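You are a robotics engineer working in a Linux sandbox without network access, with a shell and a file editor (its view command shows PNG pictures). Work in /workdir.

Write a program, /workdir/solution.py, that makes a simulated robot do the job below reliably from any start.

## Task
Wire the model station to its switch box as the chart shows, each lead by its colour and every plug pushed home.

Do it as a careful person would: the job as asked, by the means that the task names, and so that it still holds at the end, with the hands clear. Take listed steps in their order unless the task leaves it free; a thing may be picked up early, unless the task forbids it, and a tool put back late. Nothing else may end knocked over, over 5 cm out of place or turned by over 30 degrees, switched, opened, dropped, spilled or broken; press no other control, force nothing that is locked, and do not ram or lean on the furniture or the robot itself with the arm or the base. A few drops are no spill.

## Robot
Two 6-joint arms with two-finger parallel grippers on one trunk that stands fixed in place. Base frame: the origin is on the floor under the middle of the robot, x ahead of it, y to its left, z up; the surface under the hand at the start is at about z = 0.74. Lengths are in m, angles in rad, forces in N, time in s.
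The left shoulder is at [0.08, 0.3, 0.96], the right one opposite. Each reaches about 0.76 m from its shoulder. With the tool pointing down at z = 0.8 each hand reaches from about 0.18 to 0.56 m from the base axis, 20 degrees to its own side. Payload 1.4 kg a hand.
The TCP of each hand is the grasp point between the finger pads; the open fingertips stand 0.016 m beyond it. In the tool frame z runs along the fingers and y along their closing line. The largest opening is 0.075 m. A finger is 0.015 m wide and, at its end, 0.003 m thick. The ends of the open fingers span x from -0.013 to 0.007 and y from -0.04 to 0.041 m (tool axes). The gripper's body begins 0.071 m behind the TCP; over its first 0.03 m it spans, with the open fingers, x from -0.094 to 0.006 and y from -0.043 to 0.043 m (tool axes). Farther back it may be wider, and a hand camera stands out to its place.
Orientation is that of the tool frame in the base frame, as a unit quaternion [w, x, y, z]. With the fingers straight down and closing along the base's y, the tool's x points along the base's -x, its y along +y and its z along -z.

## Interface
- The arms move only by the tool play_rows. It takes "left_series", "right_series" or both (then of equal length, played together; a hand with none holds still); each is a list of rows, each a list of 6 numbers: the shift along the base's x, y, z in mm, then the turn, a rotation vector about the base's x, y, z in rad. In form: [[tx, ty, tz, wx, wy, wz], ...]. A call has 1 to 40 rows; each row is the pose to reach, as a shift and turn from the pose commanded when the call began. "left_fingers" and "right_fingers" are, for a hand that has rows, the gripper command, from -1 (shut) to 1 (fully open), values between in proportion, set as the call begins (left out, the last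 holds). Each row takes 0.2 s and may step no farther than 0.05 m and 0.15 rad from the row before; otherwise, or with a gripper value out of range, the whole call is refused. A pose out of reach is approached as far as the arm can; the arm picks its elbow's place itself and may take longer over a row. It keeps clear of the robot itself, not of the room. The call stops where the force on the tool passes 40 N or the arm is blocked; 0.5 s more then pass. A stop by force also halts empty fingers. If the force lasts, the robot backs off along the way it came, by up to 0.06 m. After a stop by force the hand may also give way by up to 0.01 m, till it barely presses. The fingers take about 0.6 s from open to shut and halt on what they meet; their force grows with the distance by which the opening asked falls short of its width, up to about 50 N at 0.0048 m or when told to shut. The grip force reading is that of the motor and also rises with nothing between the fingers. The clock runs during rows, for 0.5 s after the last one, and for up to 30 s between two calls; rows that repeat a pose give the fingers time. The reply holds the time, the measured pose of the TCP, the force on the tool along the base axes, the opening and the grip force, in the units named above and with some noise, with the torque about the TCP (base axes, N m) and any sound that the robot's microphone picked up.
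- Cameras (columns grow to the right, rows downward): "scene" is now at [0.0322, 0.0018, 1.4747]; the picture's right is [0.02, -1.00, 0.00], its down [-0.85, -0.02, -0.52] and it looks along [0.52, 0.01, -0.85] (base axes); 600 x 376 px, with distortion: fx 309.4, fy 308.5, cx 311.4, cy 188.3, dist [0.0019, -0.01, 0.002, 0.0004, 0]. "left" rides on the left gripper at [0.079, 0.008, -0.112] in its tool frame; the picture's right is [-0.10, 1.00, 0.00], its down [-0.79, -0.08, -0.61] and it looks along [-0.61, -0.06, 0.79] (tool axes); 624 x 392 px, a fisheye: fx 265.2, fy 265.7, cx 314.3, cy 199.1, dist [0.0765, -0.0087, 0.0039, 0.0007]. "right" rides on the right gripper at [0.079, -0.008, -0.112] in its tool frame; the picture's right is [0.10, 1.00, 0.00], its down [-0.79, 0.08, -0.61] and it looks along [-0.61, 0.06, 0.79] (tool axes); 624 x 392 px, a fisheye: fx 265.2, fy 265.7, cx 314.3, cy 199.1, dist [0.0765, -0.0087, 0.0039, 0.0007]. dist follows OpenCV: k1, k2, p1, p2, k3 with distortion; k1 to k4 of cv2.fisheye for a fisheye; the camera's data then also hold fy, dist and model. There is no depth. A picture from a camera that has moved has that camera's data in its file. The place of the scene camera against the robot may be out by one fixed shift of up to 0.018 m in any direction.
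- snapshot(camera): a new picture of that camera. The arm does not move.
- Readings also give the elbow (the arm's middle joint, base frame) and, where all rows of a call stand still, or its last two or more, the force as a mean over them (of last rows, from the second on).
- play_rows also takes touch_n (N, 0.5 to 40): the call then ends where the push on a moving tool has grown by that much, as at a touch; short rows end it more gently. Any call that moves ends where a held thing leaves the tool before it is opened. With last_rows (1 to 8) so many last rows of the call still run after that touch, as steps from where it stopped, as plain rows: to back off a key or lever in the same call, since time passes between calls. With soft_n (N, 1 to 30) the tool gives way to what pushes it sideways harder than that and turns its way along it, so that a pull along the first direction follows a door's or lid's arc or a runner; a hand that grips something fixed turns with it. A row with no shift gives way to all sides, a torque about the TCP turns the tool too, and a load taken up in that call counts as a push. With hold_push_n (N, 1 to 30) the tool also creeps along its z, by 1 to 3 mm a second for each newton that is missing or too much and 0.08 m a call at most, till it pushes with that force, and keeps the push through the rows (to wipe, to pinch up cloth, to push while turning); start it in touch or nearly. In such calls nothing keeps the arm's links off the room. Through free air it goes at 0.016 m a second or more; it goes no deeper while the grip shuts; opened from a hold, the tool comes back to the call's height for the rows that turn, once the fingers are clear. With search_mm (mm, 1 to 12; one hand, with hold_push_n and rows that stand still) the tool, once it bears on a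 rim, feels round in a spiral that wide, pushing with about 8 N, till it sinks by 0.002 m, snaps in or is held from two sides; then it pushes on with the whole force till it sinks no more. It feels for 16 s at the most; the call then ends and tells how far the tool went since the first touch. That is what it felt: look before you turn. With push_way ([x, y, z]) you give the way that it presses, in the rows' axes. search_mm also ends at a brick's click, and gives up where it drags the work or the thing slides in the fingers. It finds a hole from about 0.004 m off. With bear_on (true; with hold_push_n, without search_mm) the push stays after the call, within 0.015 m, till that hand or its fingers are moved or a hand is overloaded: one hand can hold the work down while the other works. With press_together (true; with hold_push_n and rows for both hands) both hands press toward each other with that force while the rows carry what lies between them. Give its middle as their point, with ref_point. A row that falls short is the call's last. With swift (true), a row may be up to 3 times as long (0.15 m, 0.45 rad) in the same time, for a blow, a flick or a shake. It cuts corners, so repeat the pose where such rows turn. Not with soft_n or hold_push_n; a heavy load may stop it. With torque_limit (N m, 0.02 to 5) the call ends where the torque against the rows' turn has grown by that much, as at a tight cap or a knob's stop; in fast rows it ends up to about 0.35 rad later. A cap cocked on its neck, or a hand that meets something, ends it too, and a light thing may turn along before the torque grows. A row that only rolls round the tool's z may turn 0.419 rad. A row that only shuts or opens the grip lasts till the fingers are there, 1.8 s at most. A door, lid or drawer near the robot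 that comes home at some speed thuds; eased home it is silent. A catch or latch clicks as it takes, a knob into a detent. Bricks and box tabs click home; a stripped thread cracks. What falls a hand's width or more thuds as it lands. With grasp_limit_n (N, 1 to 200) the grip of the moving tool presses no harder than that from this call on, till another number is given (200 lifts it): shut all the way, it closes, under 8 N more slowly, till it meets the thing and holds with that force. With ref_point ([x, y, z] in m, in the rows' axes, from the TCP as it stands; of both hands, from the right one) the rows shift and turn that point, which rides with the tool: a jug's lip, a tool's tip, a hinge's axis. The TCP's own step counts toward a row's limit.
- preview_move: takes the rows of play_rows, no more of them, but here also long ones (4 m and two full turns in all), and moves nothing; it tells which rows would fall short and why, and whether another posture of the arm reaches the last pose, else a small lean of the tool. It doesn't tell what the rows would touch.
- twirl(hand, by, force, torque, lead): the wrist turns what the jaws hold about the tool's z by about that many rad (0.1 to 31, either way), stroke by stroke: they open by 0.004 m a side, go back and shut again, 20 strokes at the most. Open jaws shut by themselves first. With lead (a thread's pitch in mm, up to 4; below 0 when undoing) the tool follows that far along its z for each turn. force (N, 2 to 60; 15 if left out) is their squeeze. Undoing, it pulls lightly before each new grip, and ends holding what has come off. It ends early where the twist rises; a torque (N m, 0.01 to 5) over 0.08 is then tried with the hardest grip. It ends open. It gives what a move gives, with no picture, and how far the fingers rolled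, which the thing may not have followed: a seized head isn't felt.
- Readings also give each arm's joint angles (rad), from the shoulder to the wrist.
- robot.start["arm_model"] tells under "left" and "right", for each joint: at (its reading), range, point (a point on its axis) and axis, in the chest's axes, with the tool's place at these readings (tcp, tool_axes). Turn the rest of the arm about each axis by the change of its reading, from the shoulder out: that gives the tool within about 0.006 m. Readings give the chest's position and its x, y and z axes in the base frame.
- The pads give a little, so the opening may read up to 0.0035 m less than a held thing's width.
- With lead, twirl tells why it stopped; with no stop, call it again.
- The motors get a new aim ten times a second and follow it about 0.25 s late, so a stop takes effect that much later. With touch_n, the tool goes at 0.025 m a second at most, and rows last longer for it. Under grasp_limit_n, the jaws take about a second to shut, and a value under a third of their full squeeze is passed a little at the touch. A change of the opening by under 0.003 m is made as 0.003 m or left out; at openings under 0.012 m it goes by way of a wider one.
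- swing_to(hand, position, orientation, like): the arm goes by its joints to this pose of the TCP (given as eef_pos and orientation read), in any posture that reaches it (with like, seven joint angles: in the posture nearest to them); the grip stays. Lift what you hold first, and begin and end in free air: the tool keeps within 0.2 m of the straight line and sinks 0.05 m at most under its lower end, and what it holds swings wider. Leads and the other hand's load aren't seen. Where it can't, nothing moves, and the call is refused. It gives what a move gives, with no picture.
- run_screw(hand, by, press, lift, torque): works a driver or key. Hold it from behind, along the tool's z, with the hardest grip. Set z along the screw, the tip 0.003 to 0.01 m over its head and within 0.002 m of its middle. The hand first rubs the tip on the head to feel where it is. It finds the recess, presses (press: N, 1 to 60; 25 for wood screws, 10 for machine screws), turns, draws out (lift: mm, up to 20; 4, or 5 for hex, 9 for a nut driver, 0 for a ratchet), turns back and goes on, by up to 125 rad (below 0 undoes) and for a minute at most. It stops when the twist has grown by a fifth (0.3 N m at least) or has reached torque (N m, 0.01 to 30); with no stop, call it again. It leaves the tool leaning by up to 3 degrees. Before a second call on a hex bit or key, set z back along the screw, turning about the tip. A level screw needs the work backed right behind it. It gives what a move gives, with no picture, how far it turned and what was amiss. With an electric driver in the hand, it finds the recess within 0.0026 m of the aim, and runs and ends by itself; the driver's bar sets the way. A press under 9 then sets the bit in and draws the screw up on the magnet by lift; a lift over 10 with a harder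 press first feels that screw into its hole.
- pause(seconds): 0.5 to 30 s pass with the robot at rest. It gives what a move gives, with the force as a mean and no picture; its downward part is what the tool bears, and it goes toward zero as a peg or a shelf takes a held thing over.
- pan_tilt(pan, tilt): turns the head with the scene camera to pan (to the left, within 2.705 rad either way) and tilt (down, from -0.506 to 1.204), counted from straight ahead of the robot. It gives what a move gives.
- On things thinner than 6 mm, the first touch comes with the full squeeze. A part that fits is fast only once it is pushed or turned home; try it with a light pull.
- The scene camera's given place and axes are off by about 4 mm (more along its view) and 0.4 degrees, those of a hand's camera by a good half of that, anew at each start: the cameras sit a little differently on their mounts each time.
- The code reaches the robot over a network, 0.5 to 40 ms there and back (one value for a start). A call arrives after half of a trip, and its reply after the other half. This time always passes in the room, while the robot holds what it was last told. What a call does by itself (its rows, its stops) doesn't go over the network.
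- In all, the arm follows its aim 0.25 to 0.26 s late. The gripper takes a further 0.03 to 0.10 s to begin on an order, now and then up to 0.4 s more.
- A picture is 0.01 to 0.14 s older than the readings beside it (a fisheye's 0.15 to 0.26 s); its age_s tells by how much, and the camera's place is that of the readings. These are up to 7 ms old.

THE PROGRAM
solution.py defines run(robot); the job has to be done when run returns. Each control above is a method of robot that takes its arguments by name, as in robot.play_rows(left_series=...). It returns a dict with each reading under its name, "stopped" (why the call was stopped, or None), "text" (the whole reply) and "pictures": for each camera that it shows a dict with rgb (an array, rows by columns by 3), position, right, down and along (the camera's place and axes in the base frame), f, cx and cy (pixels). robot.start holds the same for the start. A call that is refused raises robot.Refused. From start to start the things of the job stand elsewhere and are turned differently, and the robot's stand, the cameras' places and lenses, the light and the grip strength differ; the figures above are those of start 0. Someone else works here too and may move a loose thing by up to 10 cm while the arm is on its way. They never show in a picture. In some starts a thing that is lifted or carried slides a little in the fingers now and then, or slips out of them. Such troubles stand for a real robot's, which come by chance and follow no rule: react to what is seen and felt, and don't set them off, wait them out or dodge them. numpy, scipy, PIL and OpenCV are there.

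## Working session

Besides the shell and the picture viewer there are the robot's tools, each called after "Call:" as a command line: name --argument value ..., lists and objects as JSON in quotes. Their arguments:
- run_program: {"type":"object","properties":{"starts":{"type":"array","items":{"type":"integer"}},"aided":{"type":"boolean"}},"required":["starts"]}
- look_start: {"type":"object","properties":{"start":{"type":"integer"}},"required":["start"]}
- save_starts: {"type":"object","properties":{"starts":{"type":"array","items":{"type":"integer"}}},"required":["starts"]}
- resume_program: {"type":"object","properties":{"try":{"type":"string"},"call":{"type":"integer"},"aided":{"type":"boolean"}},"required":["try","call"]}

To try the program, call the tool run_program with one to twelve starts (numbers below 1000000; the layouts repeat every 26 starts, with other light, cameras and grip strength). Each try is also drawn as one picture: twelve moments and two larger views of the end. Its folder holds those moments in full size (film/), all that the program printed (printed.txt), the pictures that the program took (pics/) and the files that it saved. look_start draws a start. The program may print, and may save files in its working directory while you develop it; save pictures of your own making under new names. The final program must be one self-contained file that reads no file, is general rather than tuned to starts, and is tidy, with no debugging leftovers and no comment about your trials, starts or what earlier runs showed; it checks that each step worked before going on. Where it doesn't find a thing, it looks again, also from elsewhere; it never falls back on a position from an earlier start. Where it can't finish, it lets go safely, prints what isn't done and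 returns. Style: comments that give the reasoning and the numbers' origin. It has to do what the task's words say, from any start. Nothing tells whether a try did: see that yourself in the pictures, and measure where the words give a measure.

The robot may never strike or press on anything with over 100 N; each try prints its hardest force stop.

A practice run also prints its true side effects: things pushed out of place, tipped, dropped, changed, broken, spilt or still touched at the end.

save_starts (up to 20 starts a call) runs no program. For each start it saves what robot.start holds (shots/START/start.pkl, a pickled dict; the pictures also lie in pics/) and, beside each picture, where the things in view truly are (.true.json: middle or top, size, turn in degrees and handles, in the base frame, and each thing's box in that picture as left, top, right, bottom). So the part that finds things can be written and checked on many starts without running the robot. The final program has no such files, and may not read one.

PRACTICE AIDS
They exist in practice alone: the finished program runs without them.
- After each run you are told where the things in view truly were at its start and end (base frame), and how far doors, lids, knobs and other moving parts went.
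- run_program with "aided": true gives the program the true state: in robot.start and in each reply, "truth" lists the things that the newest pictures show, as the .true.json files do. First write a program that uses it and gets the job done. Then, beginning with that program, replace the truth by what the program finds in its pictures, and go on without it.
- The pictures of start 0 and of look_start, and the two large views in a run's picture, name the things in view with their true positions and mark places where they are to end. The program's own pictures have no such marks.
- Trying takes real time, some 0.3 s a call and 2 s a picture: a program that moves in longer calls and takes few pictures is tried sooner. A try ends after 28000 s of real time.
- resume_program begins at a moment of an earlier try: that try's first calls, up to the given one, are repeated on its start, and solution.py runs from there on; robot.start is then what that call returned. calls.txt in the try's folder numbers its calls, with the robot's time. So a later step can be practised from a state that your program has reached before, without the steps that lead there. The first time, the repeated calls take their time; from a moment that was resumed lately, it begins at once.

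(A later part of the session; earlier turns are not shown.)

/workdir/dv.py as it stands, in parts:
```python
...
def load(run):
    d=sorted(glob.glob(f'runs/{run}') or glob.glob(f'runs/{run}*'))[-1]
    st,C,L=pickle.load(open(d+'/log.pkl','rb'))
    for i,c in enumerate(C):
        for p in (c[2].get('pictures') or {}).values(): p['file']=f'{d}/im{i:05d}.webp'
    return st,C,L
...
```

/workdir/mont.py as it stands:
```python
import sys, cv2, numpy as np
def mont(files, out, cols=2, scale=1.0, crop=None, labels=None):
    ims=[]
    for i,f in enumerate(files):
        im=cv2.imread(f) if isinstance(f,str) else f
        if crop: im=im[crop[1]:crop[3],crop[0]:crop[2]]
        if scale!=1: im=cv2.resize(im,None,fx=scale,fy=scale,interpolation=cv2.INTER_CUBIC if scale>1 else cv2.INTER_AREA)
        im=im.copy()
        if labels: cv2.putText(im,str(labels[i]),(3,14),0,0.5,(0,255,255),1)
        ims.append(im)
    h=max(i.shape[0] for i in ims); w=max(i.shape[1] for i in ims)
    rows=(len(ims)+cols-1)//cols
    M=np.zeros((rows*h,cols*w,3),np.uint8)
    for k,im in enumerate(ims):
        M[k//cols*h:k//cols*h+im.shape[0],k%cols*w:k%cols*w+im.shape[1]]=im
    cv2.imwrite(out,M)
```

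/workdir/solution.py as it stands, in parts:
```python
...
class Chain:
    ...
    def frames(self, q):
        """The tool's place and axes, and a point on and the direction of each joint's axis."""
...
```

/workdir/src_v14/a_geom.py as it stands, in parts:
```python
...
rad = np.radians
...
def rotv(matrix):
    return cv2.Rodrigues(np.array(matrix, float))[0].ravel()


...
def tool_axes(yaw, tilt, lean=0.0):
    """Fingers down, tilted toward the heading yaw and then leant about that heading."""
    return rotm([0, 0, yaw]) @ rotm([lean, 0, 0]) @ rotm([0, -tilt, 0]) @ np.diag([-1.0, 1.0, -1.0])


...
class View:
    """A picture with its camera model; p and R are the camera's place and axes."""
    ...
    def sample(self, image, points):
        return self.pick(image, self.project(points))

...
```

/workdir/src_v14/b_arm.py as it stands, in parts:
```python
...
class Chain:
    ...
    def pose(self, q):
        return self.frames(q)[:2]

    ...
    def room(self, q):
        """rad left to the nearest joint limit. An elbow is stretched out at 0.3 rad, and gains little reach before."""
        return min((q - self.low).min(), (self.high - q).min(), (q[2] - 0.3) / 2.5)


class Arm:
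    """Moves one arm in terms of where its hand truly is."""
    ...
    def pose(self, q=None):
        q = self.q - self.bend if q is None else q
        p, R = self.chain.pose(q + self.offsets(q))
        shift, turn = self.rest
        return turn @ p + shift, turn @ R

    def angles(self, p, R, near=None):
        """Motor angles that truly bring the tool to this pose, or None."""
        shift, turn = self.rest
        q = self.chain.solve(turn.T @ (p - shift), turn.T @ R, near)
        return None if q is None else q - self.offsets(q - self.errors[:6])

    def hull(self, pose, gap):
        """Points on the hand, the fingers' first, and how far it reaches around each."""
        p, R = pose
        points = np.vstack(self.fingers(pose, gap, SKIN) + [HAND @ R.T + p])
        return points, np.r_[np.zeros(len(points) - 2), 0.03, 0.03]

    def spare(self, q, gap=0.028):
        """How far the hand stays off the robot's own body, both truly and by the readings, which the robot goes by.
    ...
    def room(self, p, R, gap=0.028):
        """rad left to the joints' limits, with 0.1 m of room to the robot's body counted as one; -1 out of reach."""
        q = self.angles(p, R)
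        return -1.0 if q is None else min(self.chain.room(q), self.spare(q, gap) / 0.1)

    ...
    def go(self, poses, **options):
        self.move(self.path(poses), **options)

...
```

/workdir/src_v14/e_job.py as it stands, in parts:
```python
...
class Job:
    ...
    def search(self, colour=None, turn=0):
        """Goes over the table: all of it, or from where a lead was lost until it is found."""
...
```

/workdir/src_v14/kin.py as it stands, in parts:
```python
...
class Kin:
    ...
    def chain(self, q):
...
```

View /workdir/v/a.png

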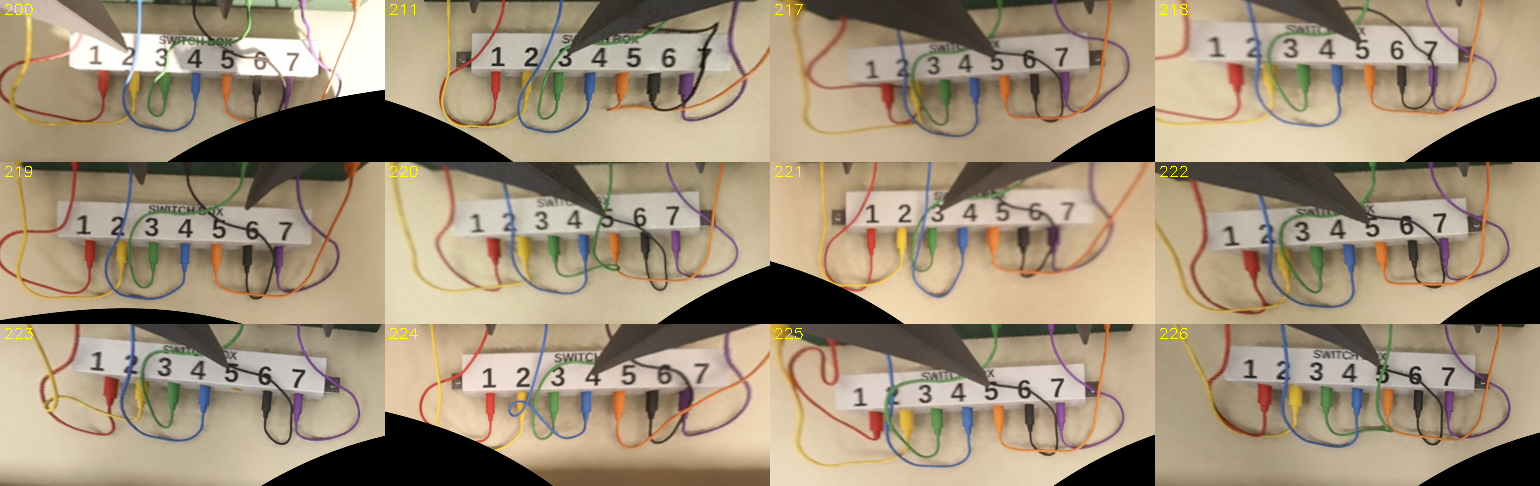

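```bash
cd /workdir && cat runs/042_start223/printed.txt | head -40; ls runs/042_start223 runs/041_start223; head -5 runs/041_start223/calls.txt; ls runs/*/log.pkl | wc -l; ls -d runs/* | sed 's/_start.*//' | uniq -c; cat dv.py | head -60; cat src/y_dev.py src/z_rec.py; cat lay.json
```

```text
time_s: 460.4
left_eef_pos: [0.2554, 0.4448, 1.0003]
left_orientation: [-0.023, -0.016, 0.999, -0.024]
left_force: [-1.2, -1.8, -1.7]
left_ft_torque: [0.03, -0.03, 0.04]
left_finger_gap: 0.0748
left_grip_force: 0.0
left_joint angles: [-0.559, 0.091, 0.0, 1.66, 1.454, 1.553, -0.527]
left_elbow: [0.0971, 0.323, 1.2229]
right_eef_pos: [0.1553, -0.4642, 0.8261]
right_orientation: [0.051, -0.29, 0.956, 0.017]
right_force: [0.9, -0.8, 0.2]
right_ft_torque: [-0.04, 0.03, -0.03]
right_finger_gap: 0.0112
right_grip_force: 58.4
right_joint angles: [-0.909, -0.119, 0.0, 2.576, 0.681, 1.463, -1.499]
right_elbow: [0.053, -0.291, 1.2219]
right hand out of reach, approached as far as the arm can: row 1 (row 1: the arm would meet the robot's body; short by 0.011 m and 0.0 rad)
right joints allow a turn about the tool's z of: [3.84, 0.0]
chest position: [0.0, -0.0001, 0.9602]
chest axes: [[1.0, 0.0, 0.0], [0.0, 1.0, 0.0], [0.0, 0.0, 1.0]]
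head pan, tilt: [-0.002, 1.002]
runs/041_start223:
calls.txt
film
film.png
pics
printed.txt
solution.py

runs/042_start223:
calls.txt
film
film.png
pics
printed.txt
solution.py
1 1.6 s play_rows
2 3.6 s play_rows
3 4.7 s pan_tilt
4 4.7 s snapshot
5 12.4 s play_rows
97
      1 runs/003
      1 runs/004
      4 runs/005
      1 runs/006
      1 runs/007
      1 runs/008
      1 runs/009
      1 runs/010
      1 runs/011
      1 runs/012
      1 runs/013
      2 runs/014
      1 runs/015
     12 runs/016
      4 runs/017
     10 runs/018
     10 runs/019
     12 runs/020
     12 runs/021
     12 runs/022
     12 runs/023
     12 runs/024
      1 runs/026
      1 runs/027
     12 runs/028
      1 runs/030
     12 runs/031
      4 runs/036
      5 runs/037
     12 runs/038
     12 runs/041
      1 runs/042
import pickle,time,sys,json,glob
from mont import *
for f in ('a_geom','b_arm','c_rig','d_plug','e_job'): exec(open(f'src/{f}.py').read())
exec(open('devlib.py').read())
np.set_printoptions(precision=4,suppress=True,linewidth=200)
def load(run):
    d=sorted(glob.glob(f'runs/{run}') or glob.glob(f'runs/{run}*'))[-1]
    st,C,L=pickle.load(open(d+'/log.pkl','rb'))
    for i,c in enumerate(C):
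        for p in (c[2].get('pictures') or {}).values(): p['file']=f'{d}/im{i:05d}.webp'
    return st,C,L
def picture(C,i):
    (c,p),=C[i][2]['pictures'].items()
    return {**p,'rgb':cv2.imread(p['file'])[...,::-1] if p['rgb'] is None else cv2.imdecode(p['rgb'],1)}
def logview(C,l):
    v=View(picture(C,l[3])); v.p,v.R=l[4],l[5]; v.table=l[8]; v.tag=l[1]; v.hand=l[6]; v.gap=l[7]; v.truth=l[9]; v.state=l[10]
    p,R=v.hand
    for sg in (1,-1): v.cover(((np.vstack([FINGER*[1,0,1],FINGER])+[0,v.gap/2,0])*[1,sg,1])@R.T+p,2)
    v.free[int(0.74*len(v.free)):,125:499]=0
    sort_colours(v,v.table,len(l)>13 and l[13]); v.call=l[3]; return v
def zoom(view,pt,s=6,h=30,pts=(),w=None,gamma=.7):
    w=w or h
    c=np.round(view.project(pt)).astype(int)-[w,h]
    im=cv2.copyMakeBorder((255*(view.rgb[...,::-1]/255)**gamma).astype(np.uint8),400,400,400,400,0)
    c=np.clip(c,-390,[600,380])
    im=cv2.resize(im[c[1]+400:c[1]+400+2*h,c[0]+400:c[0]+400+2*w],None,fx=s,fy=s,interpolation=cv2.INTER_CUBIC)
    for e in pts: cv2.circle(im,tuple(np.round((view.project(e)-c+.5)*s-.5).astype(int)),2,(0,255,255),-1)
    return im[::-1,::-1].copy() if view.fisheye else im

COLOURS=['red','yellow','green','blue','orange','black','purple']
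def colour_map(v,c): return v.maps[c]
def false(v):
    pal={'red':(255,0,0),'yellow':(255,255,0),'green':(0,200,0),'blue':(0,60,255),'orange':(255,128,0),'purple':(200,0,255),'black':(0,0,0)}
    out=np.full(v.rgb.shape,200.,np.float32)
    for c,p in pal.items(): out+=v.maps[c][...,None]*(np.array(p)-out)
    return out
def job_at(run,call=1e9):
    st,C,L=load(run)
    g=globals(); exec(open('src/e_job.py').read(),g); g.setdefault('NOTE',lambda *a:None)
    class R_: start=st
    j=g['Job'](R_); j.rig=Rig(j.arms); j.rig.state=[l for l in L if l[0]=='view' and l[3]<=call][-1][10]
    return j,C,L
def replay(run,call):
    """job with litter and loose plugs as at that call"""
    import re
    j,C,L=job_at(run,call)
    for s in open(sorted(glob.glob(f'runs/{run}'))[-1]+'/dev.txt'):
        m=re.match(r'(\d+) (grip \((\w+) (\d)\)|eased)',s)
        if m and int(m[1])<=call:
            if m[3]: pl=(m[3],int(m[4]))
            else: j.seated.add(pl)
    import os
    f=f'/tmp/rp_{run}_{call}.pkl'
    if os.path.exists(f):
        j.litter,j.loose,j.handled=pickle.load(open(f,'rb')); return j,C,L
    for l in L:
        if l[0]=='view' and l[3]<=call and l[7]>.06:
            v=logview(C,l); j.overlook=lambda *a,**k:v
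            d=v.hand[1]@np.array([-np.sin(rad(15)),0,np.cos(rad(15))]); j.handled+=1
            j.survey(v.p+d*(LYING-v.p[2])/d[2])


LOG = []
def TRACE(arm, q):
    LOG.append(("move", arm.side, q.copy(), arm.q.copy(), len(arm.robot.calls) - 1))
    r = arm.reply
    if r["stopped"] or "out of reach" in r["text"]:
        print("STOP", len(arm.robot.calls), [l for l in r["text"].split("\n") if "stopped" in l or "reach" in l])
def SEEN(job, arm, v):
    v.call = len(job.robot.calls) - 1
    LOG.append(("view", "", arm.side, v.call, v.p, v.R, arm.pose(), arm.gap, v.tint, job.robot.last.get("truth"), job.rig.state, v.tracked, getattr(v, "fit", None), job.sun))
def HELD(job, arm, v, colour, held, tag):
    LOG.append(("held", tag, colour, v.call, held.nose.copy(), held.axis.copy()))
def NOTE(*a):
    def f(x):
        if isinstance(x, (float, np.floating)): return "%.4g" % x
        if isinstance(x, (list, tuple)): return "(" + " ".join(f(y) for y in x) + ")"
        if isinstance(x, np.ndarray): return "[" + " ".join(("%.4f" if np.abs(x).max() < 1.001 else "%.1f") % y for y in x) + "]"
        return str(x)
    print(len(_REC[0].calls), *[f(x) for x in a], flush=True)
def _truth(job, colour):
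    return [(np.array(t["centre"]), t["tilt"]) for t in job.robot.last.get("truth") or [] if colour + " plug" in t["name"]] or ""
Job.truth = _truth
_REC = []


import pickle as _pk, traceback as _tb
np.set_printoptions(precision=4, suppress=True, linewidth=200)
CAP = 2400
class _Cap(BaseException): pass
class _Rec:
    def __init__(s, robot):
        s.robot, s.calls, s.start, s.Refused, s.n, s.last = robot, [], robot.start, robot.Refused, 0, robot.start
    def __getattr__(s, name):
        def call(**k):
            r = getattr(s.robot, name)(**k)
            d = dict(r)
            if d.get("pictures"):
                for c, p in d["pictures"].items():
                    cv2.imwrite(f"im{len(s.calls):05d}.webp", np.asarray(p["rgb"], np.uint8)[..., ::-1], [cv2.IMWRITE_WEBP_QUALITY, 101])
                d["pictures"] = {c: {**p, "rgb": None} for c, p in d["pictures"].items()}
            s.calls.append((name, k, d))
            if name == 'snapshot': s.last = r
            if (r.get("time_s") or 0) > CAP: raise _Cap()
            return r
        return call
_run = run
def run(robot):
    rec = _Rec(robot); _REC.append(rec)
    import sys, io
    out, sys.stdout = sys.stdout, open("dev.txt", "w")
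    try:
        _run(rec)
    except _Cap:
        print("!CAP")
    except Exception:
        print(_tb.format_exc()); raise
    finally:
        sys.stdout.close(); sys.stdout = out
        print("".join(l for l in open("dev.txt") if l.startswith("!"))[-120:])
        _pk.dump((dict(robot.start), rec.calls, globals().get("LOG")), open("log.pkl", "wb"))
{"16": [0.414, 0.0504], "18": [0.466, -0.144], "23": [0.532, -0.0024], "3": [0.472, -0.0432], "8": [0.42, -0.0408], "21": [0.576, 0.096], "9": [0.47, 0.0024], "2": [0.536, 0.0912], "4": [0.54, 0.0024], "11": [0.53, -0.0048], "19": [0.426, -0.0648], "0": [0.524, -0.0048], "7": [0.534, 0.0], "10": [0.516, 0.1032], "14": [0.48, -0.0936], "13": [0.51, 0.108], "6": [0.482, -0.0408], "15": [0.462, -0.036], "25": [0.484, -0.0552], "22": [0.548, 0.0048], "24": [0.526, 0.0096], "17": [0.528, -0.0528], "1": [0.53, 0.0096], "5": [0.486, 0.0552], "20": [0.52, -0.0552], "12": [0.47, 0.0024]}
```

```bash
cd /workdir && cat > src/x5.py <<'EOF'


def TRACE(*a): pass
def run(robot):
    import pickle
    rng = np.random.default_rng(int(abs(robot.start["left_eef_pos"][0]) * 1e4))
    out = []
    arms = [Arm(robot, "left"), Arm(robot, "right")]
    for arm in arms:
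        arm.errors = np.zeros(18)
        arm.go([(np.array([0.3, 0.45 * arm.sign, 1.0]), tool_axes(0, 0))], opening=0.028)
    for n in range(700):
        arm = arms[n % 2]
        while True:
            p = np.array([rng.uniform(0.08, 0.3), arm.sign * rng.uniform(0.05, 0.6), rng.uniform(0.76, 1.08)])
            R = tool_axes(rad(rng.uniform(-130, 130)), rad(rng.uniform(-8, 45)), rad(rng.uniform(-20, 20)))
            if 0 < arm.room(p, R) and (arm.spare(arm.angles(p, R)) < 0.07):
                break
        q = arm.angles(p, R)
        p0, R0 = arm.chain.pose(arm.command)
        mids = [arm.chain.pose(arm.command + (q - arm.command) * k) for k in (0.5, 1)]
        poses = [(np.array([0.36, mids[0][0][1], 1.0]), mids[0][1]), (np.array([0.36, p[1], max(p[2], 0.9)]), R), (p, R)]
        rows = [np.r_[1000 * (a - p0), rotv(B @ R0.T)].round(5).tolist() for a, B in poses]
        try:
            text = robot.preview_move(**{arm.side + "_series": rows})["text"]
        except robot.Refused as e:
            text = "REFUSED " + str(e)
        out.append((arm.side, p, R, q, text))
    pickle.dump((dict(robot.start, pictures=None), out), open("probe.pkl", "wb"))
    print(out[0][-1])
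EOF
cat src/a_geom.py src/b_arm.py src/x5.py > solution.py && python -m py_compile solution.py
```

```text
(no output)
```

Call:
run_program --starts '[223]'

```text
start 223: the program ran to its end; ended at 15 s after 702 calls; force stops 0; side effects: none; picture: runs/044_start223/film.png
truly, at the start (base frame, m): red lead middle [0.265, 0.202, 0.743]; red plug middle [0.239, 0.113, 0.746], turned 170.0 degrees; red plug middle [0.279, 0.111, 0.746], turned 2.0 degrees; yellow lead middle [0.277, 0.267, 0.744]; yellow plug middle [0.314, 0.183, 0.746], turned 37.0 degrees; yellow plug middle [0.347, 0.207, 0.746], turned 37.0 degrees; green lead middle [0.393, 0.275, 0.743]; green plug middle [0.404, 0.184, 0.746], turned -168.0 degrees; green plug middle [0.442, 0.197, 0.746], turned -167.0 degrees; blue lead middle [0.466, 0.356, 0.743]; blue plug middle [0.503, 0.272, 0.746], turned 40.0 degrees; blue plug middle [0.535, 0.295, 0.746], turned 65.0 degrees; orange lead middle [0.229, -0.328, 0.743]; orange plug middle [0.251, -0.239, 0.746], turned -21.0 degrees; orange plug middle [0.287, -0.257, 0.746], turned -17.0 degrees; black lead middle [0.348, -0.454, 0.743]
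truly, at the end (base frame, m): red lead middle [0.265, 0.202, 0.743]; red plug middle [0.239, 0.113, 0.746], turned 170.0 degrees; red plug middle [0.279, 0.111, 0.746], turned 2.0 degrees; yellow lead middle [0.277, 0.267, 0.744]; yellow plug middle [0.314, 0.183, 0.746], turned 37.0 degrees; yellow plug middle [0.347, 0.207, 0.746], turned 37.0 degrees; green lead middle [0.393, 0.275, 0.743]; green plug middle [0.404, 0.184, 0.746], turned -168.0 degrees; green plug middle [0.442, 0.197, 0.746], turned -167.0 degrees; blue lead middle [0.466, 0.356, 0.743]; blue plug middle [0.503, 0.272, 0.746], turned 40.0 degrees; blue plug middle [0.535, 0.295, 0.746], turned 65.0 degrees; orange lead middle [0.229, -0.328, 0.743]; orange plug middle [0.251, -0.239, 0.746], turned -21.0 degrees; orange plug middle [0.287, -0.257, 0.746], turned -17.0 degrees; black lead middle [0.348, -0.454, 0.743]
every row is in reach
```

```bash
cd /workdir && cp final_v14.py solution.py; cat > t148.py <<'EOF'
from dv import *
import re,collections
st,out=pickle.load(open('runs/044_start223/probe.pkl','rb'))
print(collections.Counter(re.sub(r'[\d.]+ (m|rad)','',o[-1])[:200] for o in out).most_common(12))
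class R_: start=st
arms={s:Arm(R_,s) for s in ('left','right')}
for a in arms.values(): a.errors=np.zeros(18)
for s,p,R,q,t in out:
    if 'row 3' in t:
        a=arms[s]; _,_,pts,ax=a.chain.frames(q)
        print(s[0],p.round(3),q.round(2),'spare %.3f'%a.spare(q),t[t.index('row 3'):][:90])
EOF
python t148.py | head -80
```

```text
[('every row is in reach', 570), ('left hand would fall short: row 1 (row 1: joint 4 at its end (1 is at the shoulder); short by  and ; another posture of the arm reaches the last pose)', 32), ('left hand would fall short: row 1, 2 (row 1: joint 4 at its end (1 is at the shoulder); short by  and ; another posture of the arm reaches the last pose)', 17), ('right hand would fall short: row 1 (row 1: joint 4 at its end (1 is at the shoulder); short by  and ; another posture of the arm reaches the last pose)', 17), ('right hand would fall short: row 1, 2 (row 1: joint 4 at its end (1 is at the shoulder); short by  and ; another posture of the arm reaches the last pose)', 12), ("right hand would fall short: row 3 (row 3: the arm would meet the robot's body; short by  and ; no clear posture reaches the last pose from here)", 5), ("left hand would fall short: row 3 (row 3: the arm would meet the robot's body; short by  and ; no clear posture reaches the last pose from here)", 5), ('left hand would fall short: row 1, 3 (row 1: joint 4 at its end (1 is at the shoulder); short by  and ; no clear posture reaches the last pose from here)', 2), ('left hand would fall short: row 2 (row 2: joint 4 at its end (1 is at the shoulder); short by  and ; another posture of the arm reaches the last pose)', 2), ("right hand would fall short: row 3 (row 3: the arm would meet the robot's body; short by  and ; no clear posture reaches the last pose from here; it does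 with the tool turned by [0.035, 0.227, -0.14] ", 1), ('left hand would fall short: row 1, 2, 3 (row 1: joint 4 at its end (1 is at the shoulder); short by  and ; no clear posture reaches the last pose from here; it does with the tool turned by [-0.192, 0.', 1), ("right hand would fall short: row 3 (row 3: the arm would meet the robot's body; short by  and ; no clear posture reaches the last pose from here; it does with the tool turned by [-0.244, -0.105, 0.0] ", 1)]
r [ 0.127 -0.446  0.865] [-1.66 -0.65  2.79  0.86  0.84 -1.78] spare 0.020 row 3 (row 3: the arm would meet the robot's body; short by 0.04 m and 0.0 rad; no clear p
r [ 0.189 -0.485  0.869] [-1.04 -0.66  2.86  0.18  1.4  -0.24] spare 0.007 row 3 (row 3: the arm would meet the robot's body; short by 0.012 m and 0.0 rad; no clear 
r [ 0.157 -0.265  0.94 ] [ 0.61 -0.44  2.35  1.3   1.79  0.2 ] spare 0.021 row 3 (row 3: the arm would meet the robot's body; short by 0.006 m and 0.0 rad; no clear 
l [0.145 0.3   0.95 ] [-0.1  -0.64  2.37  1.35  1.48 -0.15] spare 0.014 row 3 (row 3: the arm would meet the robot's body; short by 0.013 m and 0.0 rad; no clear 
l [0.097 0.425 0.935] [-1.37 -0.57  2.4   1.14  1.54  0.14] spare 0.001 row 3 (row 3: the arm would meet the robot's body; short by 0.018 m and 0.0 rad; no clear 
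r [ 0.174 -0.439  0.783] [-0.98  0.08  2.63  0.33  1.43 -0.12] spare 0.001 row 3 (row 3: the arm would meet the robot's body; short by 0.004 m and 0.0 rad; no clear 
r [ 0.119 -0.41   0.953] [-0.6  -0.67  2.4   1.21  1.92 -0.  ] spare 0.010 row 3 (row 3: the arm would meet the robot's body; short by 0.032 m and 0.0 rad; no clear 
l [0.08  0.382 0.936] [-1.4  -0.66  2.43  1.31  1.65  0.45] spare 0.000 row 3 (row 3: the arm would meet the robot's body; short by 0.023 m and 0.0 rad; no clear 
l [0.148 0.275 0.948] [ 0.08 -0.63  2.38  1.33  1.42 -0.16] spare 0.019 row 3 (row 3: the arm would meet the robot's body; short by 0.012 m and 0.0 rad; no clear 
r [ 0.098 -0.062  0.87 ] [ 1.49  0.26  2.02  0.98  1.66 -0.08] spare 0.005 row 3 (row 3: the arm would meet the robot's body; short by 0.061 m and 0.0 rad; no clear 
r [ 0.095 -0.419  0.869] [-1.49 -0.43  2.6   0.92  1.58  0.66] spare 0.002 row 3 (row 3: the arm would meet the robot's body; short by 0.062 m and 0.0 rad; no clear 
l [0.125 0.46  0.825] [-1.18 -0.41  2.79  0.56  1.31 -1.52] spare 0.009 row 3 (row 3: the arm would meet the robot's body; short by 0.054 m and 0.0 rad; no clear 
l [0.138 0.46  0.792] [-0.91  0.03  2.64  0.44  1.58 -0.96] spare 0.004 row 3 (row 3: the arm would meet the robot's body; short by 0.04 m and 0.0 rad; no clear p
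l [0.122 0.489 0.782] [-1.08  0.01  2.72  0.37  1.52 -1.79] spare 0.001 row 3 (row 3: the arm would meet the robot's body; short by 0.046 m and 0.0 rad; no clear 
r [ 0.173 -0.438  0.79 ] [-0.89  0.01  2.65  0.35  1.65  0.29] spare 0.005 row 3 (row 3: the arm would meet the robot's body; short by 0.019 m and 0.0 rad; no clear 
l [0.117 0.465 0.77 ] [-1.36  0.05  2.74  0.34  1.18 -1.45] spare 0.010 row 3 (row 3: the arm would meet the robot's body; short by 0.086 m and 0.0 rad; no clear 
l [0.154 0.196 0.864] [ 0.65 -0.18  2.49  0.91  1.55  0.51] spare 0.001 row 3 (row 3: the arm would meet the robot's body; short by 0.021 m and 0.0 rad; no clear 
l [0.163 0.11  0.863] [ 1.37 -0.2   2.52  0.65  2.18  1.07] spare 0.004 row 3 (row 3: the arm would meet the robot's body; short by 0.009 m and 0.0 rad; no clear 
l [0.098 0.073 0.873] [ 1.3  -0.09  2.34  0.72  1.3  -0.53] spare 0.006 row 3 (row 3: the arm would meet the robot's body; short by 0.052 m and 0.0 rad; no clear 
r [ 0.137 -0.28   0.963] [ 0.58 -0.68  2.34  1.42  1.74  0.08] spare 0.006 row 3 (row 3: the arm would meet the robot's body; short by 0.018 m and 0.0 rad; no clear 
l [0.19  0.138 0.827] [ 0.69 -0.28  2.74  0.34  1.1  -0.99] spare 0.002 row 3 (row 3: the arm would meet the robot's body; short by 0.004 m and 0.0 rad; no clear 
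l [0.231 0.335 0.8  ] [-0.21 -0.43  2.95  0.39  1.32 -1.99] spare 0.001 row 3 (row 3: the arm would meet the robot's body; short by 0.01 m and 0.0 rad; no clear p
l [0.147 0.154 0.878] [ 1.35 -0.77  2.77  0.82  2.15  1.61] spare 0.009 row 3 (row 3: the arm would meet the robot's body; short by 0.016 m and 0.0 rad; no clear 
l [0.108 0.063 0.877] [ 1.32 -0.55  2.77  0.21  1.38 -0.48] spare 0.011 row 3 (row 3: the arm would meet the robot's body; short by 0.014 m and 0.0 rad; no clear 
r [ 0.151 -0.463  0.823] [-0.92 -0.23  2.69  0.48  1.51 -0.98] spare 0.016 row 3 (row 3: the arm would meet the robot's body; short by 0.028 m and 0.0 rad; no clear 
l [0.225 0.41  0.867] [-0.49 -0.37  2.58  0.59  1.77  0.3 ] spare 0.004 row 3 (row 3: the arm would meet the robot's body; short by 0.004 m and 0.0 rad; no clear 
r [ 0.147 -0.405  0.869] [-0.91 -0.24  2.49  1.03  1.3  -1.21] spare 0.005 row 3 (row 3: the arm would meet the robot's body; short by 0.026 m and 0.0 rad; no clear 
l [0.17  0.463 0.842] [-0.9  -0.37  2.7   0.64  1.41 -1.83] spare 0.016 row 3 (row 3: the arm would meet the robot's body; short by 0.006 m and 0.0 rad; no clear 
r [ 0.131 -0.36   0.963] [-0.99 -0.67  2.33  1.37  1.44  0.13] spare 0.014 row 3 (row 3: the arm would meet the robot's body; short by 0.003 m and 0.0 rad; no clear 
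r [ 0.155 -0.158  0.869] [ 1.33 -0.42  2.63  0.93  2.17  1.91] spare 0.002 row 3 (row 3: the arm would meet the robot's body; short by 0.017 m and 0.0 rad; no clear 
l [0.259 0.479 0.767] [-0.96  0.23  2.82 -0.52  1.07 -0.48] spare 0.002 row 3 (row 3: the arm would meet the robot's body; short by 0.064 m and 0.0 rad; no clear 
r [ 0.115 -0.501  0.921] [-1.04 -0.54  2.51  0.71  2.    0.39] spare 0.008 row 3 (row 3: the arm would meet the robot's body; short by 0.003 m and 0.0 rad; another p
l [0.177 0.426 0.849] [-0.9  -0.63  2.81  0.73  1.25 -1.92] spare 0.003 row 3 (row 3: the arm would meet the robot's body; short by 0.015 m and 0.0 rad; no clear 
r [ 0.191 -0.134  0.817] [ 0.97 -0.09  2.6   0.39  1.81  0.64] spare 0.004 row 3 (row 3: the arm would meet the robot's body; short by 0.004 m and 0.0 rad; no clear 
l [0.113 0.084 0.875] [ 1.27 -0.71  2.85  0.26  1.63  0.57] spare 0.007 row 3 (row 3: the arm would meet the robot's body; short by 0.041 m and 0.0 rad; no clear 
l [0.175 0.447 0.843] [-1.08 -0.51  2.8   0.41  1.53  0.59] spare 0.013 row 3 (row 3: the arm would meet the robot's body; short by 0.015 m and 0.0 rad; no clear 
```

```bash
cd /workdir && cat > t149.py <<'EOF'
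from dv import *
import re,collections
st,out=pickle.load(open('runs/044_start223/probe.pkl','rb'))
class R_: start=st
arms={s:Arm(R_,s) for s in ('left','right')}
for a in arms.values(): a.errors=np.zeros(18)
q=np.array([-0.909, -0.119, 2.576, 0.681, 1.463, -1.499]); a=arms['right']
def parts(a,q,gap=0.028):
    points,radii=a.hull(a.chain.pose(q),gap); x,y,z=points.T
    plate = np.linalg.norm(np.maximum([x - 0.16, np.abs(y) - 0.41, z - 0.848], 0), axis=0)-radii
    sh = np.linalg.norm(np.maximum([np.hypot(x - 0.06, np.abs(y) - 0.3) - 0.06, z - 1.0], 0), axis=0)-radii
    k=np.argmin(np.minimum(plate,sh)); p,R=a.chain.pose(q)
    return 'plate' if plate[k]<sh[k] else 'shldr', round(min(plate[k],sh[k]),3), points[k].round(3), ((points[k]-p)@R).round(3)
print(parts(a,q),parts(a,q,0.011))
rows=[]
for s,p,R,q,t in out:
    bad="row 3: the arm would meet" in t; ok=not re.search(r'row [\d, ]*3',t)
    if bad or ok: rows.append((*parts(arms[s],q),bad, re.search(r'short by ([\d.]+)',t)[1] if bad else ''))
rows.sort(key=lambda r:(r[0],r[1]))
for r in rows:
    if r[1]<0.024: print(*r)
EOF
python t149.py | awk 'NR==1 || /True/'; python t149.py | grep -c False;  python t149.py | grep False | awk 'NR%3==0'
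```

```text
('plate', np.float64(0.016), array([ 0.169, -0.42 ,  0.855]), array([-0.039,  0.029, -0.025])) ('plate', np.float64(0.023), array([ 0.174, -0.427,  0.855]), array([-0.039,  0.02 , -0.025]))
plate 0.001 [0.141 0.411 0.84 ] [-0.068 -0.044 -0.058] True 0.046
plate 0.001 [0.155 0.18  0.849] [-0.004 -0.016  0.015] True 0.021
plate 0.001 [0.16  0.302 0.849] [-0.055 -0.044 -0.058] True 0.01
plate 0.002 [0.161 0.167 0.85 ] [ 0.007 -0.032 -0.033] True 0.004
plate 0.002 [ 0.151 -0.17   0.85 ] [ 0.007 -0.016  0.015] True 0.017
plate 0.002 [0.13  0.442 0.794] [ 0.079  0.    -0.112] True 0.064
plate 0.003 [0.161 0.408 0.851] [-0.008 -0.021 -0.008] True 0.015
plate 0.004 [0.152 0.413 0.849] [-0.017 -0.044 -0.058] True 0.04
plate 0.004 [0.164 0.096 0.845] [ 0.006 -0.016  0.015] True 0.009
plate 0.004 [ 0.16  -0.104  0.852] [ 0.008  0.036 -0.041] True 0.004
plate 0.005 [ 0.083 -0.06   0.853] [-0.004  0.016  0.015] True 0.061
plate 0.005 [ 0.156 -0.413  0.852] [-0.004 -0.014  0.015] True 0.026
plate 0.006 [0.112 0.071 0.854] [0.007 0.016 0.015] True 0.052
plate 0.007 [0.123 0.088 0.855] [0.007 0.016 0.015] True 0.041
plate 0.009 [0.143 0.417 0.853] [-0.039 -0.029 -0.025] True 0.054
plate 0.009 [0.147 0.164 0.857] [0.007 0.016 0.015] True 0.016
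plate 0.01 [0.154 0.419 0.851] [-0.068 -0.044 -0.058] True 0.086
plate 0.011 [0.094 0.062 0.859] [ 0.007 -0.016  0.015] True 0.014
plate 0.016 [ 0.134 -0.423  0.857] [ 0.008  0.036 -0.041] True 0.028
plate 0.016 [0.164 0.423 0.856] [-0.031 -0.025 -0.016] True 0.006
plate 0.02 [ 0.115 -0.426  0.86 ] [ 0.007  0.021 -0.008] True 0.04
shldr 0.0 [0.044 0.358 0.995] [ 0.008  0.044 -0.058] True 0.023
shldr 0.001 [0.085 0.328 1.031] [ 0.079  0.    -0.112] True 0.018
shldr 0.001 [ 0.104 -0.379  0.885] [ 0.079  0.    -0.112] True 0.004
shldr 0.002 [ 0.139 -0.348  0.977] [ 0.079  0.    -0.112] True 0.062
shldr 0.004 [0.152 0.32  0.941] [ 0.079  0.    -0.112] True 0.004
shldr 0.005 [ 0.141 -0.35   0.889] [ 0.079 -0.    -0.112] True 0.019
shldr 0.006 [ 0.117 -0.267  1.001] [ 0.008  0.014 -0.041] True 0.018
shldr 0.007 [ 0.092 -0.392  0.894] [ 0.079  0.    -0.112] True 0.012
shldr 0.008 [ 0.125 -0.373  0.968] [ 0.079 -0.    -0.112] True 0.003
shldr 0.01 [ 0.06  -0.322  1.04 ] [ 0.079 -0.    -0.112] True 0.032
shldr 0.013 [0.158 0.333 0.917] [ 0.079  0.    -0.112] True 0.015
shldr 0.014 [0.133 0.291 1.   ] [ 0.008 -0.014 -0.05 ] True 0.013
shldr 0.014 [ 0.089 -0.368  0.998] [ 0.008 -0.036 -0.041] True 0.003
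shldr 0.019 [0.133 0.272 1.006] [ 0.008 -0.014 -0.058] True 0.012
shldr 0.021 [ 0.077 -0.273  1.051] [ 0.079 -0.    -0.112] True 0.006
200
plate 0.001 [0.112 0.06  0.879] [ 0.079 -0.    -0.112] False 
plate 0.002 [0.162 0.12  0.824] [ 0.008 -0.044 -0.058] False 
plate 0.004 [0.169 0.177 0.88 ] [ 0.079  0.    -0.112] False 
plate 0.006 [0.15  0.258 0.884] [ 0.079 -0.    -0.112] False 
plate 0.007 [ 0.192 -0.298  0.867] [ 0.079  0.    -0.112] False 
plate 0.007 [0.19  0.124 0.87 ] [ 0.079 -0.    -0.112] False 
plate 0.007 [0.166 0.308 0.851] [ 0.008  0.04  -0.05 ] False 
plate 0.008 [0.163 0.238 0.856] [-0.024 -0.021 -0.008] False 
plate 0.009 [0.183 0.145 0.879] [ 0.079  0.    -0.112] False 
plate 0.01 [ 0.2   -0.28   0.806] [ 0.079 -0.    -0.112] False 
plate 0.01 [0.153 0.447 0.865] [ 0.079  0.    -0.112] False 
plate 0.011 [ 0.171 -0.112  0.827] [ 0.008  0.044 -0.058] False 
plate 0.012 [ 0.15  -0.401  0.89 ] [ 0.079  0.    -0.112] False 
plate 0.013 [0.087 0.148 0.861] [0.007 0.016 0.015] False 
plate 0.013 [0.193 0.382 0.875] [ 0.079  0.    -0.112] False 
plate 0.013 [0.084 0.162 0.861] [0.007 0.016 0.015] False 
plate 0.014 [ 0.204 -0.378  0.837] [ 0.079  0.    -0.112] False 
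plate 0.014 [0.174 0.072 0.842] [-0.094 -0.043 -0.071] False 
plate 0.015 [0.173 0.407 0.855] [ 0.007 -0.021 -0.008] False 
plate 0.016 [0.104 0.127 0.864] [ 0.006 -0.016  0.015] False 
plate 0.017 [ 0.177 -0.384  0.851] [ 0.008 -0.044 -0.058] False 
plate 0.017 [ 0.172 -0.311  0.859] [ 0.008  0.04  -0.05 ] False 
plate 0.018 [0.174 0.061 0.86 ] [ 0.007 -0.029 -0.025] False 
plate 0.018 [0.176 0.209 0.857] [ 0.007  0.021 -0.008] False 
plate 0.019 [0.178 0.354 0.854] [ 0.006  0.043 -0.071] False 
plate 0.019 [ 0.179 -0.105  0.842] [-0.094  0.043 -0.071] False 
plate 0.02 [ 0.177 -0.062  0.86 ] [-0.053  0.036 -0.041] False 
plate 0.02 [ 0.139 -0.428  0.895] [ 0.079 -0.    -0.112] False 
plate 0.021 [ 0.179 -0.207  0.856] [0.006 0.016 0.015] False 
plate 0.021 [0.176 0.37  0.897] [ 0.079 -0.    -0.112] False 
plate 0.022 [ 0.156 -0.15   0.9  ] [ 0.079  0.    -0.112] False 
plate 0.022 [0.175 0.129 0.864] [ 0.006 -0.016  0.015] False 
plate 0.023 [0.17  0.062 0.869] [0.006 0.016 0.015] False 
shldr 0.0 [ 0.143 -0.265  0.966] [ 0.079 -0.    -0.112] False 
shldr 0.001 [ 0.137 -0.252  0.958] [ 0.079 -0.    -0.112] False 
shldr 0.002 [ 0.124 -0.366  0.947] [ 0.079  0.    -0.112] False 
shldr 0.002 [ 0.12  -0.315  1.   ] [ 0.008 -0.044 -0.058] False 
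shldr 0.003 [ 0.088 -0.389  0.92 ] [ 0.079 -0.    -0.112] False 
shldr 0.003 [ 0.144 -0.26   0.99 ] [ 0.079 -0.    -0.112] False 
shldr 0.004 [0.11  0.351 1.032] [ 0.079  0.    -0.112] False 
shldr 0.005 [ 0.094 -0.388  0.919] [ 0.079 -0.    -0.112] False 
shldr 0.005 [ 0.055 -0.361  1.004] [ 0.006  0.043 -0.11 ] False 
shldr 0.007 [ 0.098 -0.211  0.992] [ 0.079  0.    -0.112] False 
shldr 0.007 [ 0.125 -0.297  1.004] [-0.03   0.044 -0.058] False 
shldr 0.009 [ 0.05  -0.232  0.949] [ 0.006 -0.043 -0.11 ] False 
shldr 0.009 [ 0.012 -0.213  1.005] [ 0.079  0.    -0.112] False 
shldr 0.01 [ 0.125 -0.327  1.   ] [ 0.006  0.043 -0.071] False 
shldr 0.01 [0.081 0.398 0.971] [ 0.079 -0.    -0.112] False 
shldr 0.011 [ 0.156 -0.329  0.985] [ 0.079  0.    -0.112] False 
shldr 0.012 [ 0.091 -0.385  1.03 ] [ 0.079 -0.    -0.112] False 
shldr 0.013 [0.041 0.353 1.043] [ 0.079  0.    -0.112] False 
shldr 0.014 [0.123 0.38  1.011] [ 0.079  0.    -0.112] False 
shldr 0.014 [ 0.131 -0.376  0.933] [ 0.079 -0.    -0.112] False 
shldr 0.015 [ 0.12  -0.386  0.9  ] [ 0.079  0.    -0.112] False 
shldr 0.015 [0.135 0.302 0.997] [ 0.008  0.036 -0.041] False 
shldr 0.016 [ 0.082 -0.373  0.992] [ 0.006  0.043 -0.071] False 
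shldr 0.017 [ 0.133 -0.228  1.021] [ 0.079  0.    -0.112] False 
shldr 0.018 [ 0.085 -0.364  1.048] [ 0.079  0.    -0.112] False 
shldr 0.018 [0.133 0.362 1.032] [ 0.079  0.    -0.112] False 
shldr 0.019 [ 0.11  -0.239  0.97 ] [-0.043 -0.044 -0.058] False 
shldr 0.019 [0.14  0.227 0.992] [ 0.079  0.    -0.112] False 
shldr 0.021 [0.102 0.369 1.006] [ 0.008  0.033 -0.033] False 
shldr 0.021 [ 0.11  -0.201  0.948] [ 0.079 -0.    -0.112] False 
shldr 0.022 [ 0.136 -0.217  0.953] [ 0.079 -0.    -0.112] False 
shldr 0.023 [ 0.141 -0.248  1.038] [ 0.079  0.    -0.112] False 
shldr 0.023 [ 0.13  -0.233  1.038] [ 0.079 -0.    -0.112] False 
```

```bash
cd /workdir && cat > t150.py <<'EOF'
from dv import *
lay=json.load(open('lay.json')); ims=[];labs=[]
for k in sorted(lay,key=lambda k:lay[k][0]):
    ds=[d for d in glob.glob('shots/*') if int(d.split('/')[1])%26==int(k) and glob.glob(d+'/start.pkl')]
    st=pickle.load(open(ds[0]+'/start.pkl','rb')); v=View(st['pictures']['scene'])
    P=np.stack(np.meshgrid(np.arange(0.6,0.05,-0.004),np.arange(0.8,-0.8,-0.004),[0.74],indexing='ij'),-1)[:,:,0]
    im=np.ascontiguousarray(v.sample(np.asarray(st['pictures']['scene']['rgb'],np.uint8),P)[...,::-1]).astype(np.uint8)
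    for x,c in ((0.2,(0,0,255)),(0.25,(0,255,0)),(lay[k][0]-0.106-0.11,(255,0,0))):
        r=int((0.6-x)/0.004); im[r,::4]=c
    ims.append(im); labs.append(f'{k} {lay[k][0]-0.106:.3f}')
mont(ims,'v/a.png',4,1,labels=labs)
EOF
python t150.py
```

```text
(no output)
```

View /workdir/v/a.png

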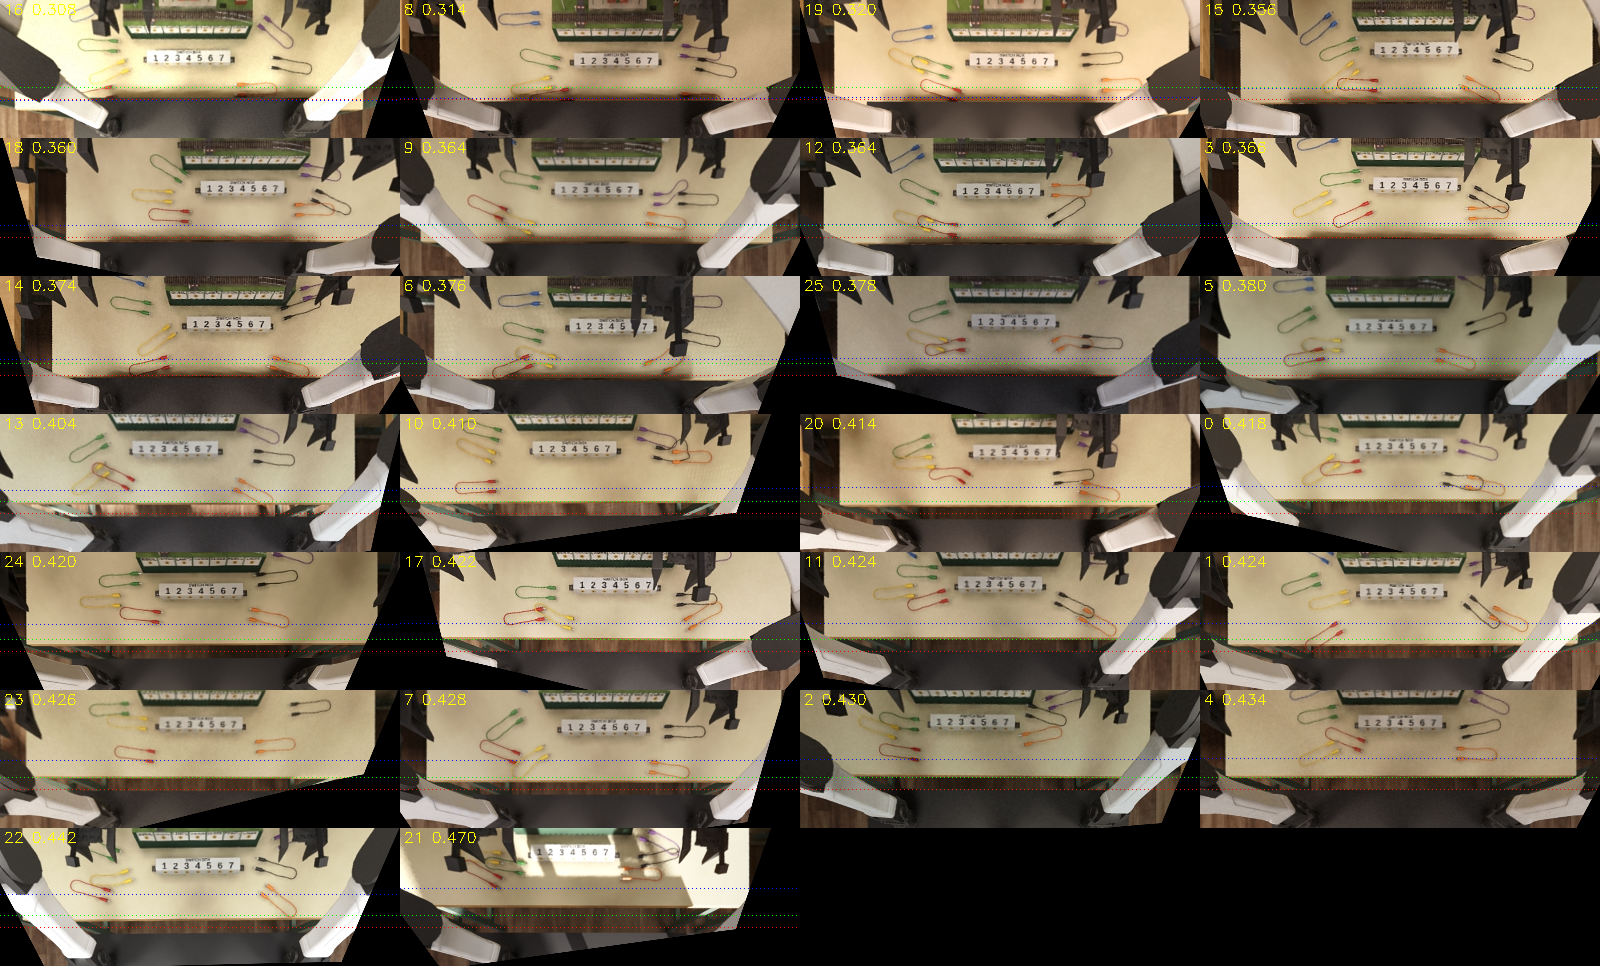

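```bash
cd /workdir && for s in 200 211 217 218 219 220 221 222 224 225 226; do echo "== $s $(tail -1 runs/041_start$s/calls.txt)"; uniq -c runs/041_start$s/printed.txt; grep -c swing_to runs/041_start$s/calls.txt; grep swing_to runs/041_start$s/calls.txt | head -5; done; cat fv.py
```

```text
== 200 1285 1717.3 s play_rows
      1 purple plug in switch box socket 7: the fingers do not hold the plug by its pin (0.0008 m)
      2 purple plug in switch box socket 7: the fingers do not hold the plug by its body (0.0 m)
      1 purple plug in switch box socket 7: the fingers do not hold the plug by its body (0.0004 m)
      1 black plug in switch box socket 6: the plug is not where it was
      1 green plug in station socket CLOCK: the fingers do not hold the plug by its body (0.0 m)
      1 green plug in station socket CLOCK: the pin does not find the hole
      1 All plugs are home.
0
== 211 1121 1515.5 s play_rows
      1 black plug in station socket STATION: the orange lead has come along
      1 red plug in station socket CROSSING: the arm was stopped
      1 All plugs are home.
1
721 994.4 s swing_to
== 217 939 1252.5 s play_rows
      1 All plugs are home.
0
== 218 845 1122.4 s play_rows
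      1 All plugs are home.
0
== 219 865 1152.7 s play_rows
      1 All plugs are home.
0
== 220 1015 1347.4 s play_rows
      1 All plugs are home.
0
== 221 837 1113.1 s play_rows
      1 blue plug in switch box socket 4: the plug lies out of this grip's reach
      1 All plugs are home.
1
821 1085.6 s swing_to
== 222 916 1266.0 s play_rows
      1 All plugs are home.
1
327 458.5 s swing_to
== 224 1180 1666.9 s play_rows
      1 red plug in station socket CROSSING: the plug has slid in the fingers
      1 blue plug in switch box socket 4: the pin does not find the hole
      1 All plugs are home.
0
== 225 1130 1490.2 s play_rows
      6 yellow plug in station socket SIGNAL: the cord is caught
      1 yellow plug in station socket SIGNAL: the pin does not find the hole
      1 All plugs are home.
0
== 226 975 1361.2 s play_rows
      1 purple plug in station socket POINTS: the arm was stopped
      3 green plug in station socket CLOCK: the plug is not where it was
      1 All plugs are home.
1
187 296.2 s swing_to
# fv.py RUN t|last:N ...  : hand pictures of a final-build run at robot times
import sys,glob,re,cv2,numpy as np
from mont import mont
def snaps(run):
    t=[float(l.split()[1]) for l in open(f'runs/{run}/calls.txt') if 'snapshot' in l]
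    f=sorted((x for x in glob.glob(f'runs/{run}/pics/*.png') if '/000_' not in x),key=lambda x:int(re.search(r'/(\d+)_[a-z]+\.png',x)[1]))
    return np.array(t),f
def im(f):
    a=cv2.imread(f); a=(255*(a/255)**.8).astype(np.uint8)
    return cv2.resize(a[::-1,::-1] if 'scene' not in f else a,(624,392))
if __name__=='__main__':
    t,f=snaps(sys.argv[1]); print(len(t),len(f))
    ks=[]
    for a in sys.argv[2:]:
        if a.startswith('last:'): ks+=list(range(len(f)-int(a[5:]),len(f)))
        elif '-' in a: lo,hi=map(float,a.split('-')); ks+=list(np.where((t>=lo)&(t<=hi))[0])
        else: ks.append(int(np.abs(t-float(a)).argmin()))
    n=len(ks); cols,s=(2,1) if n<5 else (3,.8) if n<13 else (5,.5)
    mont([im(f[k]) for k in ks],'v/a.png',cols,s,labels=[int(t[k]) for k in ks])
```

```bash
cd /workdir && python fv.py 041_start225 640-1150; ls runs/041_start225/film
```

```text
139 139
00_0s.png
01_56s.png
02_103s.png
03_163s.png
04_257s.png
05_352s.png
06_541s.png
07_701s.png
08_868s.png
09_1069s.png
10_1252s.png
11_1490s.png
```

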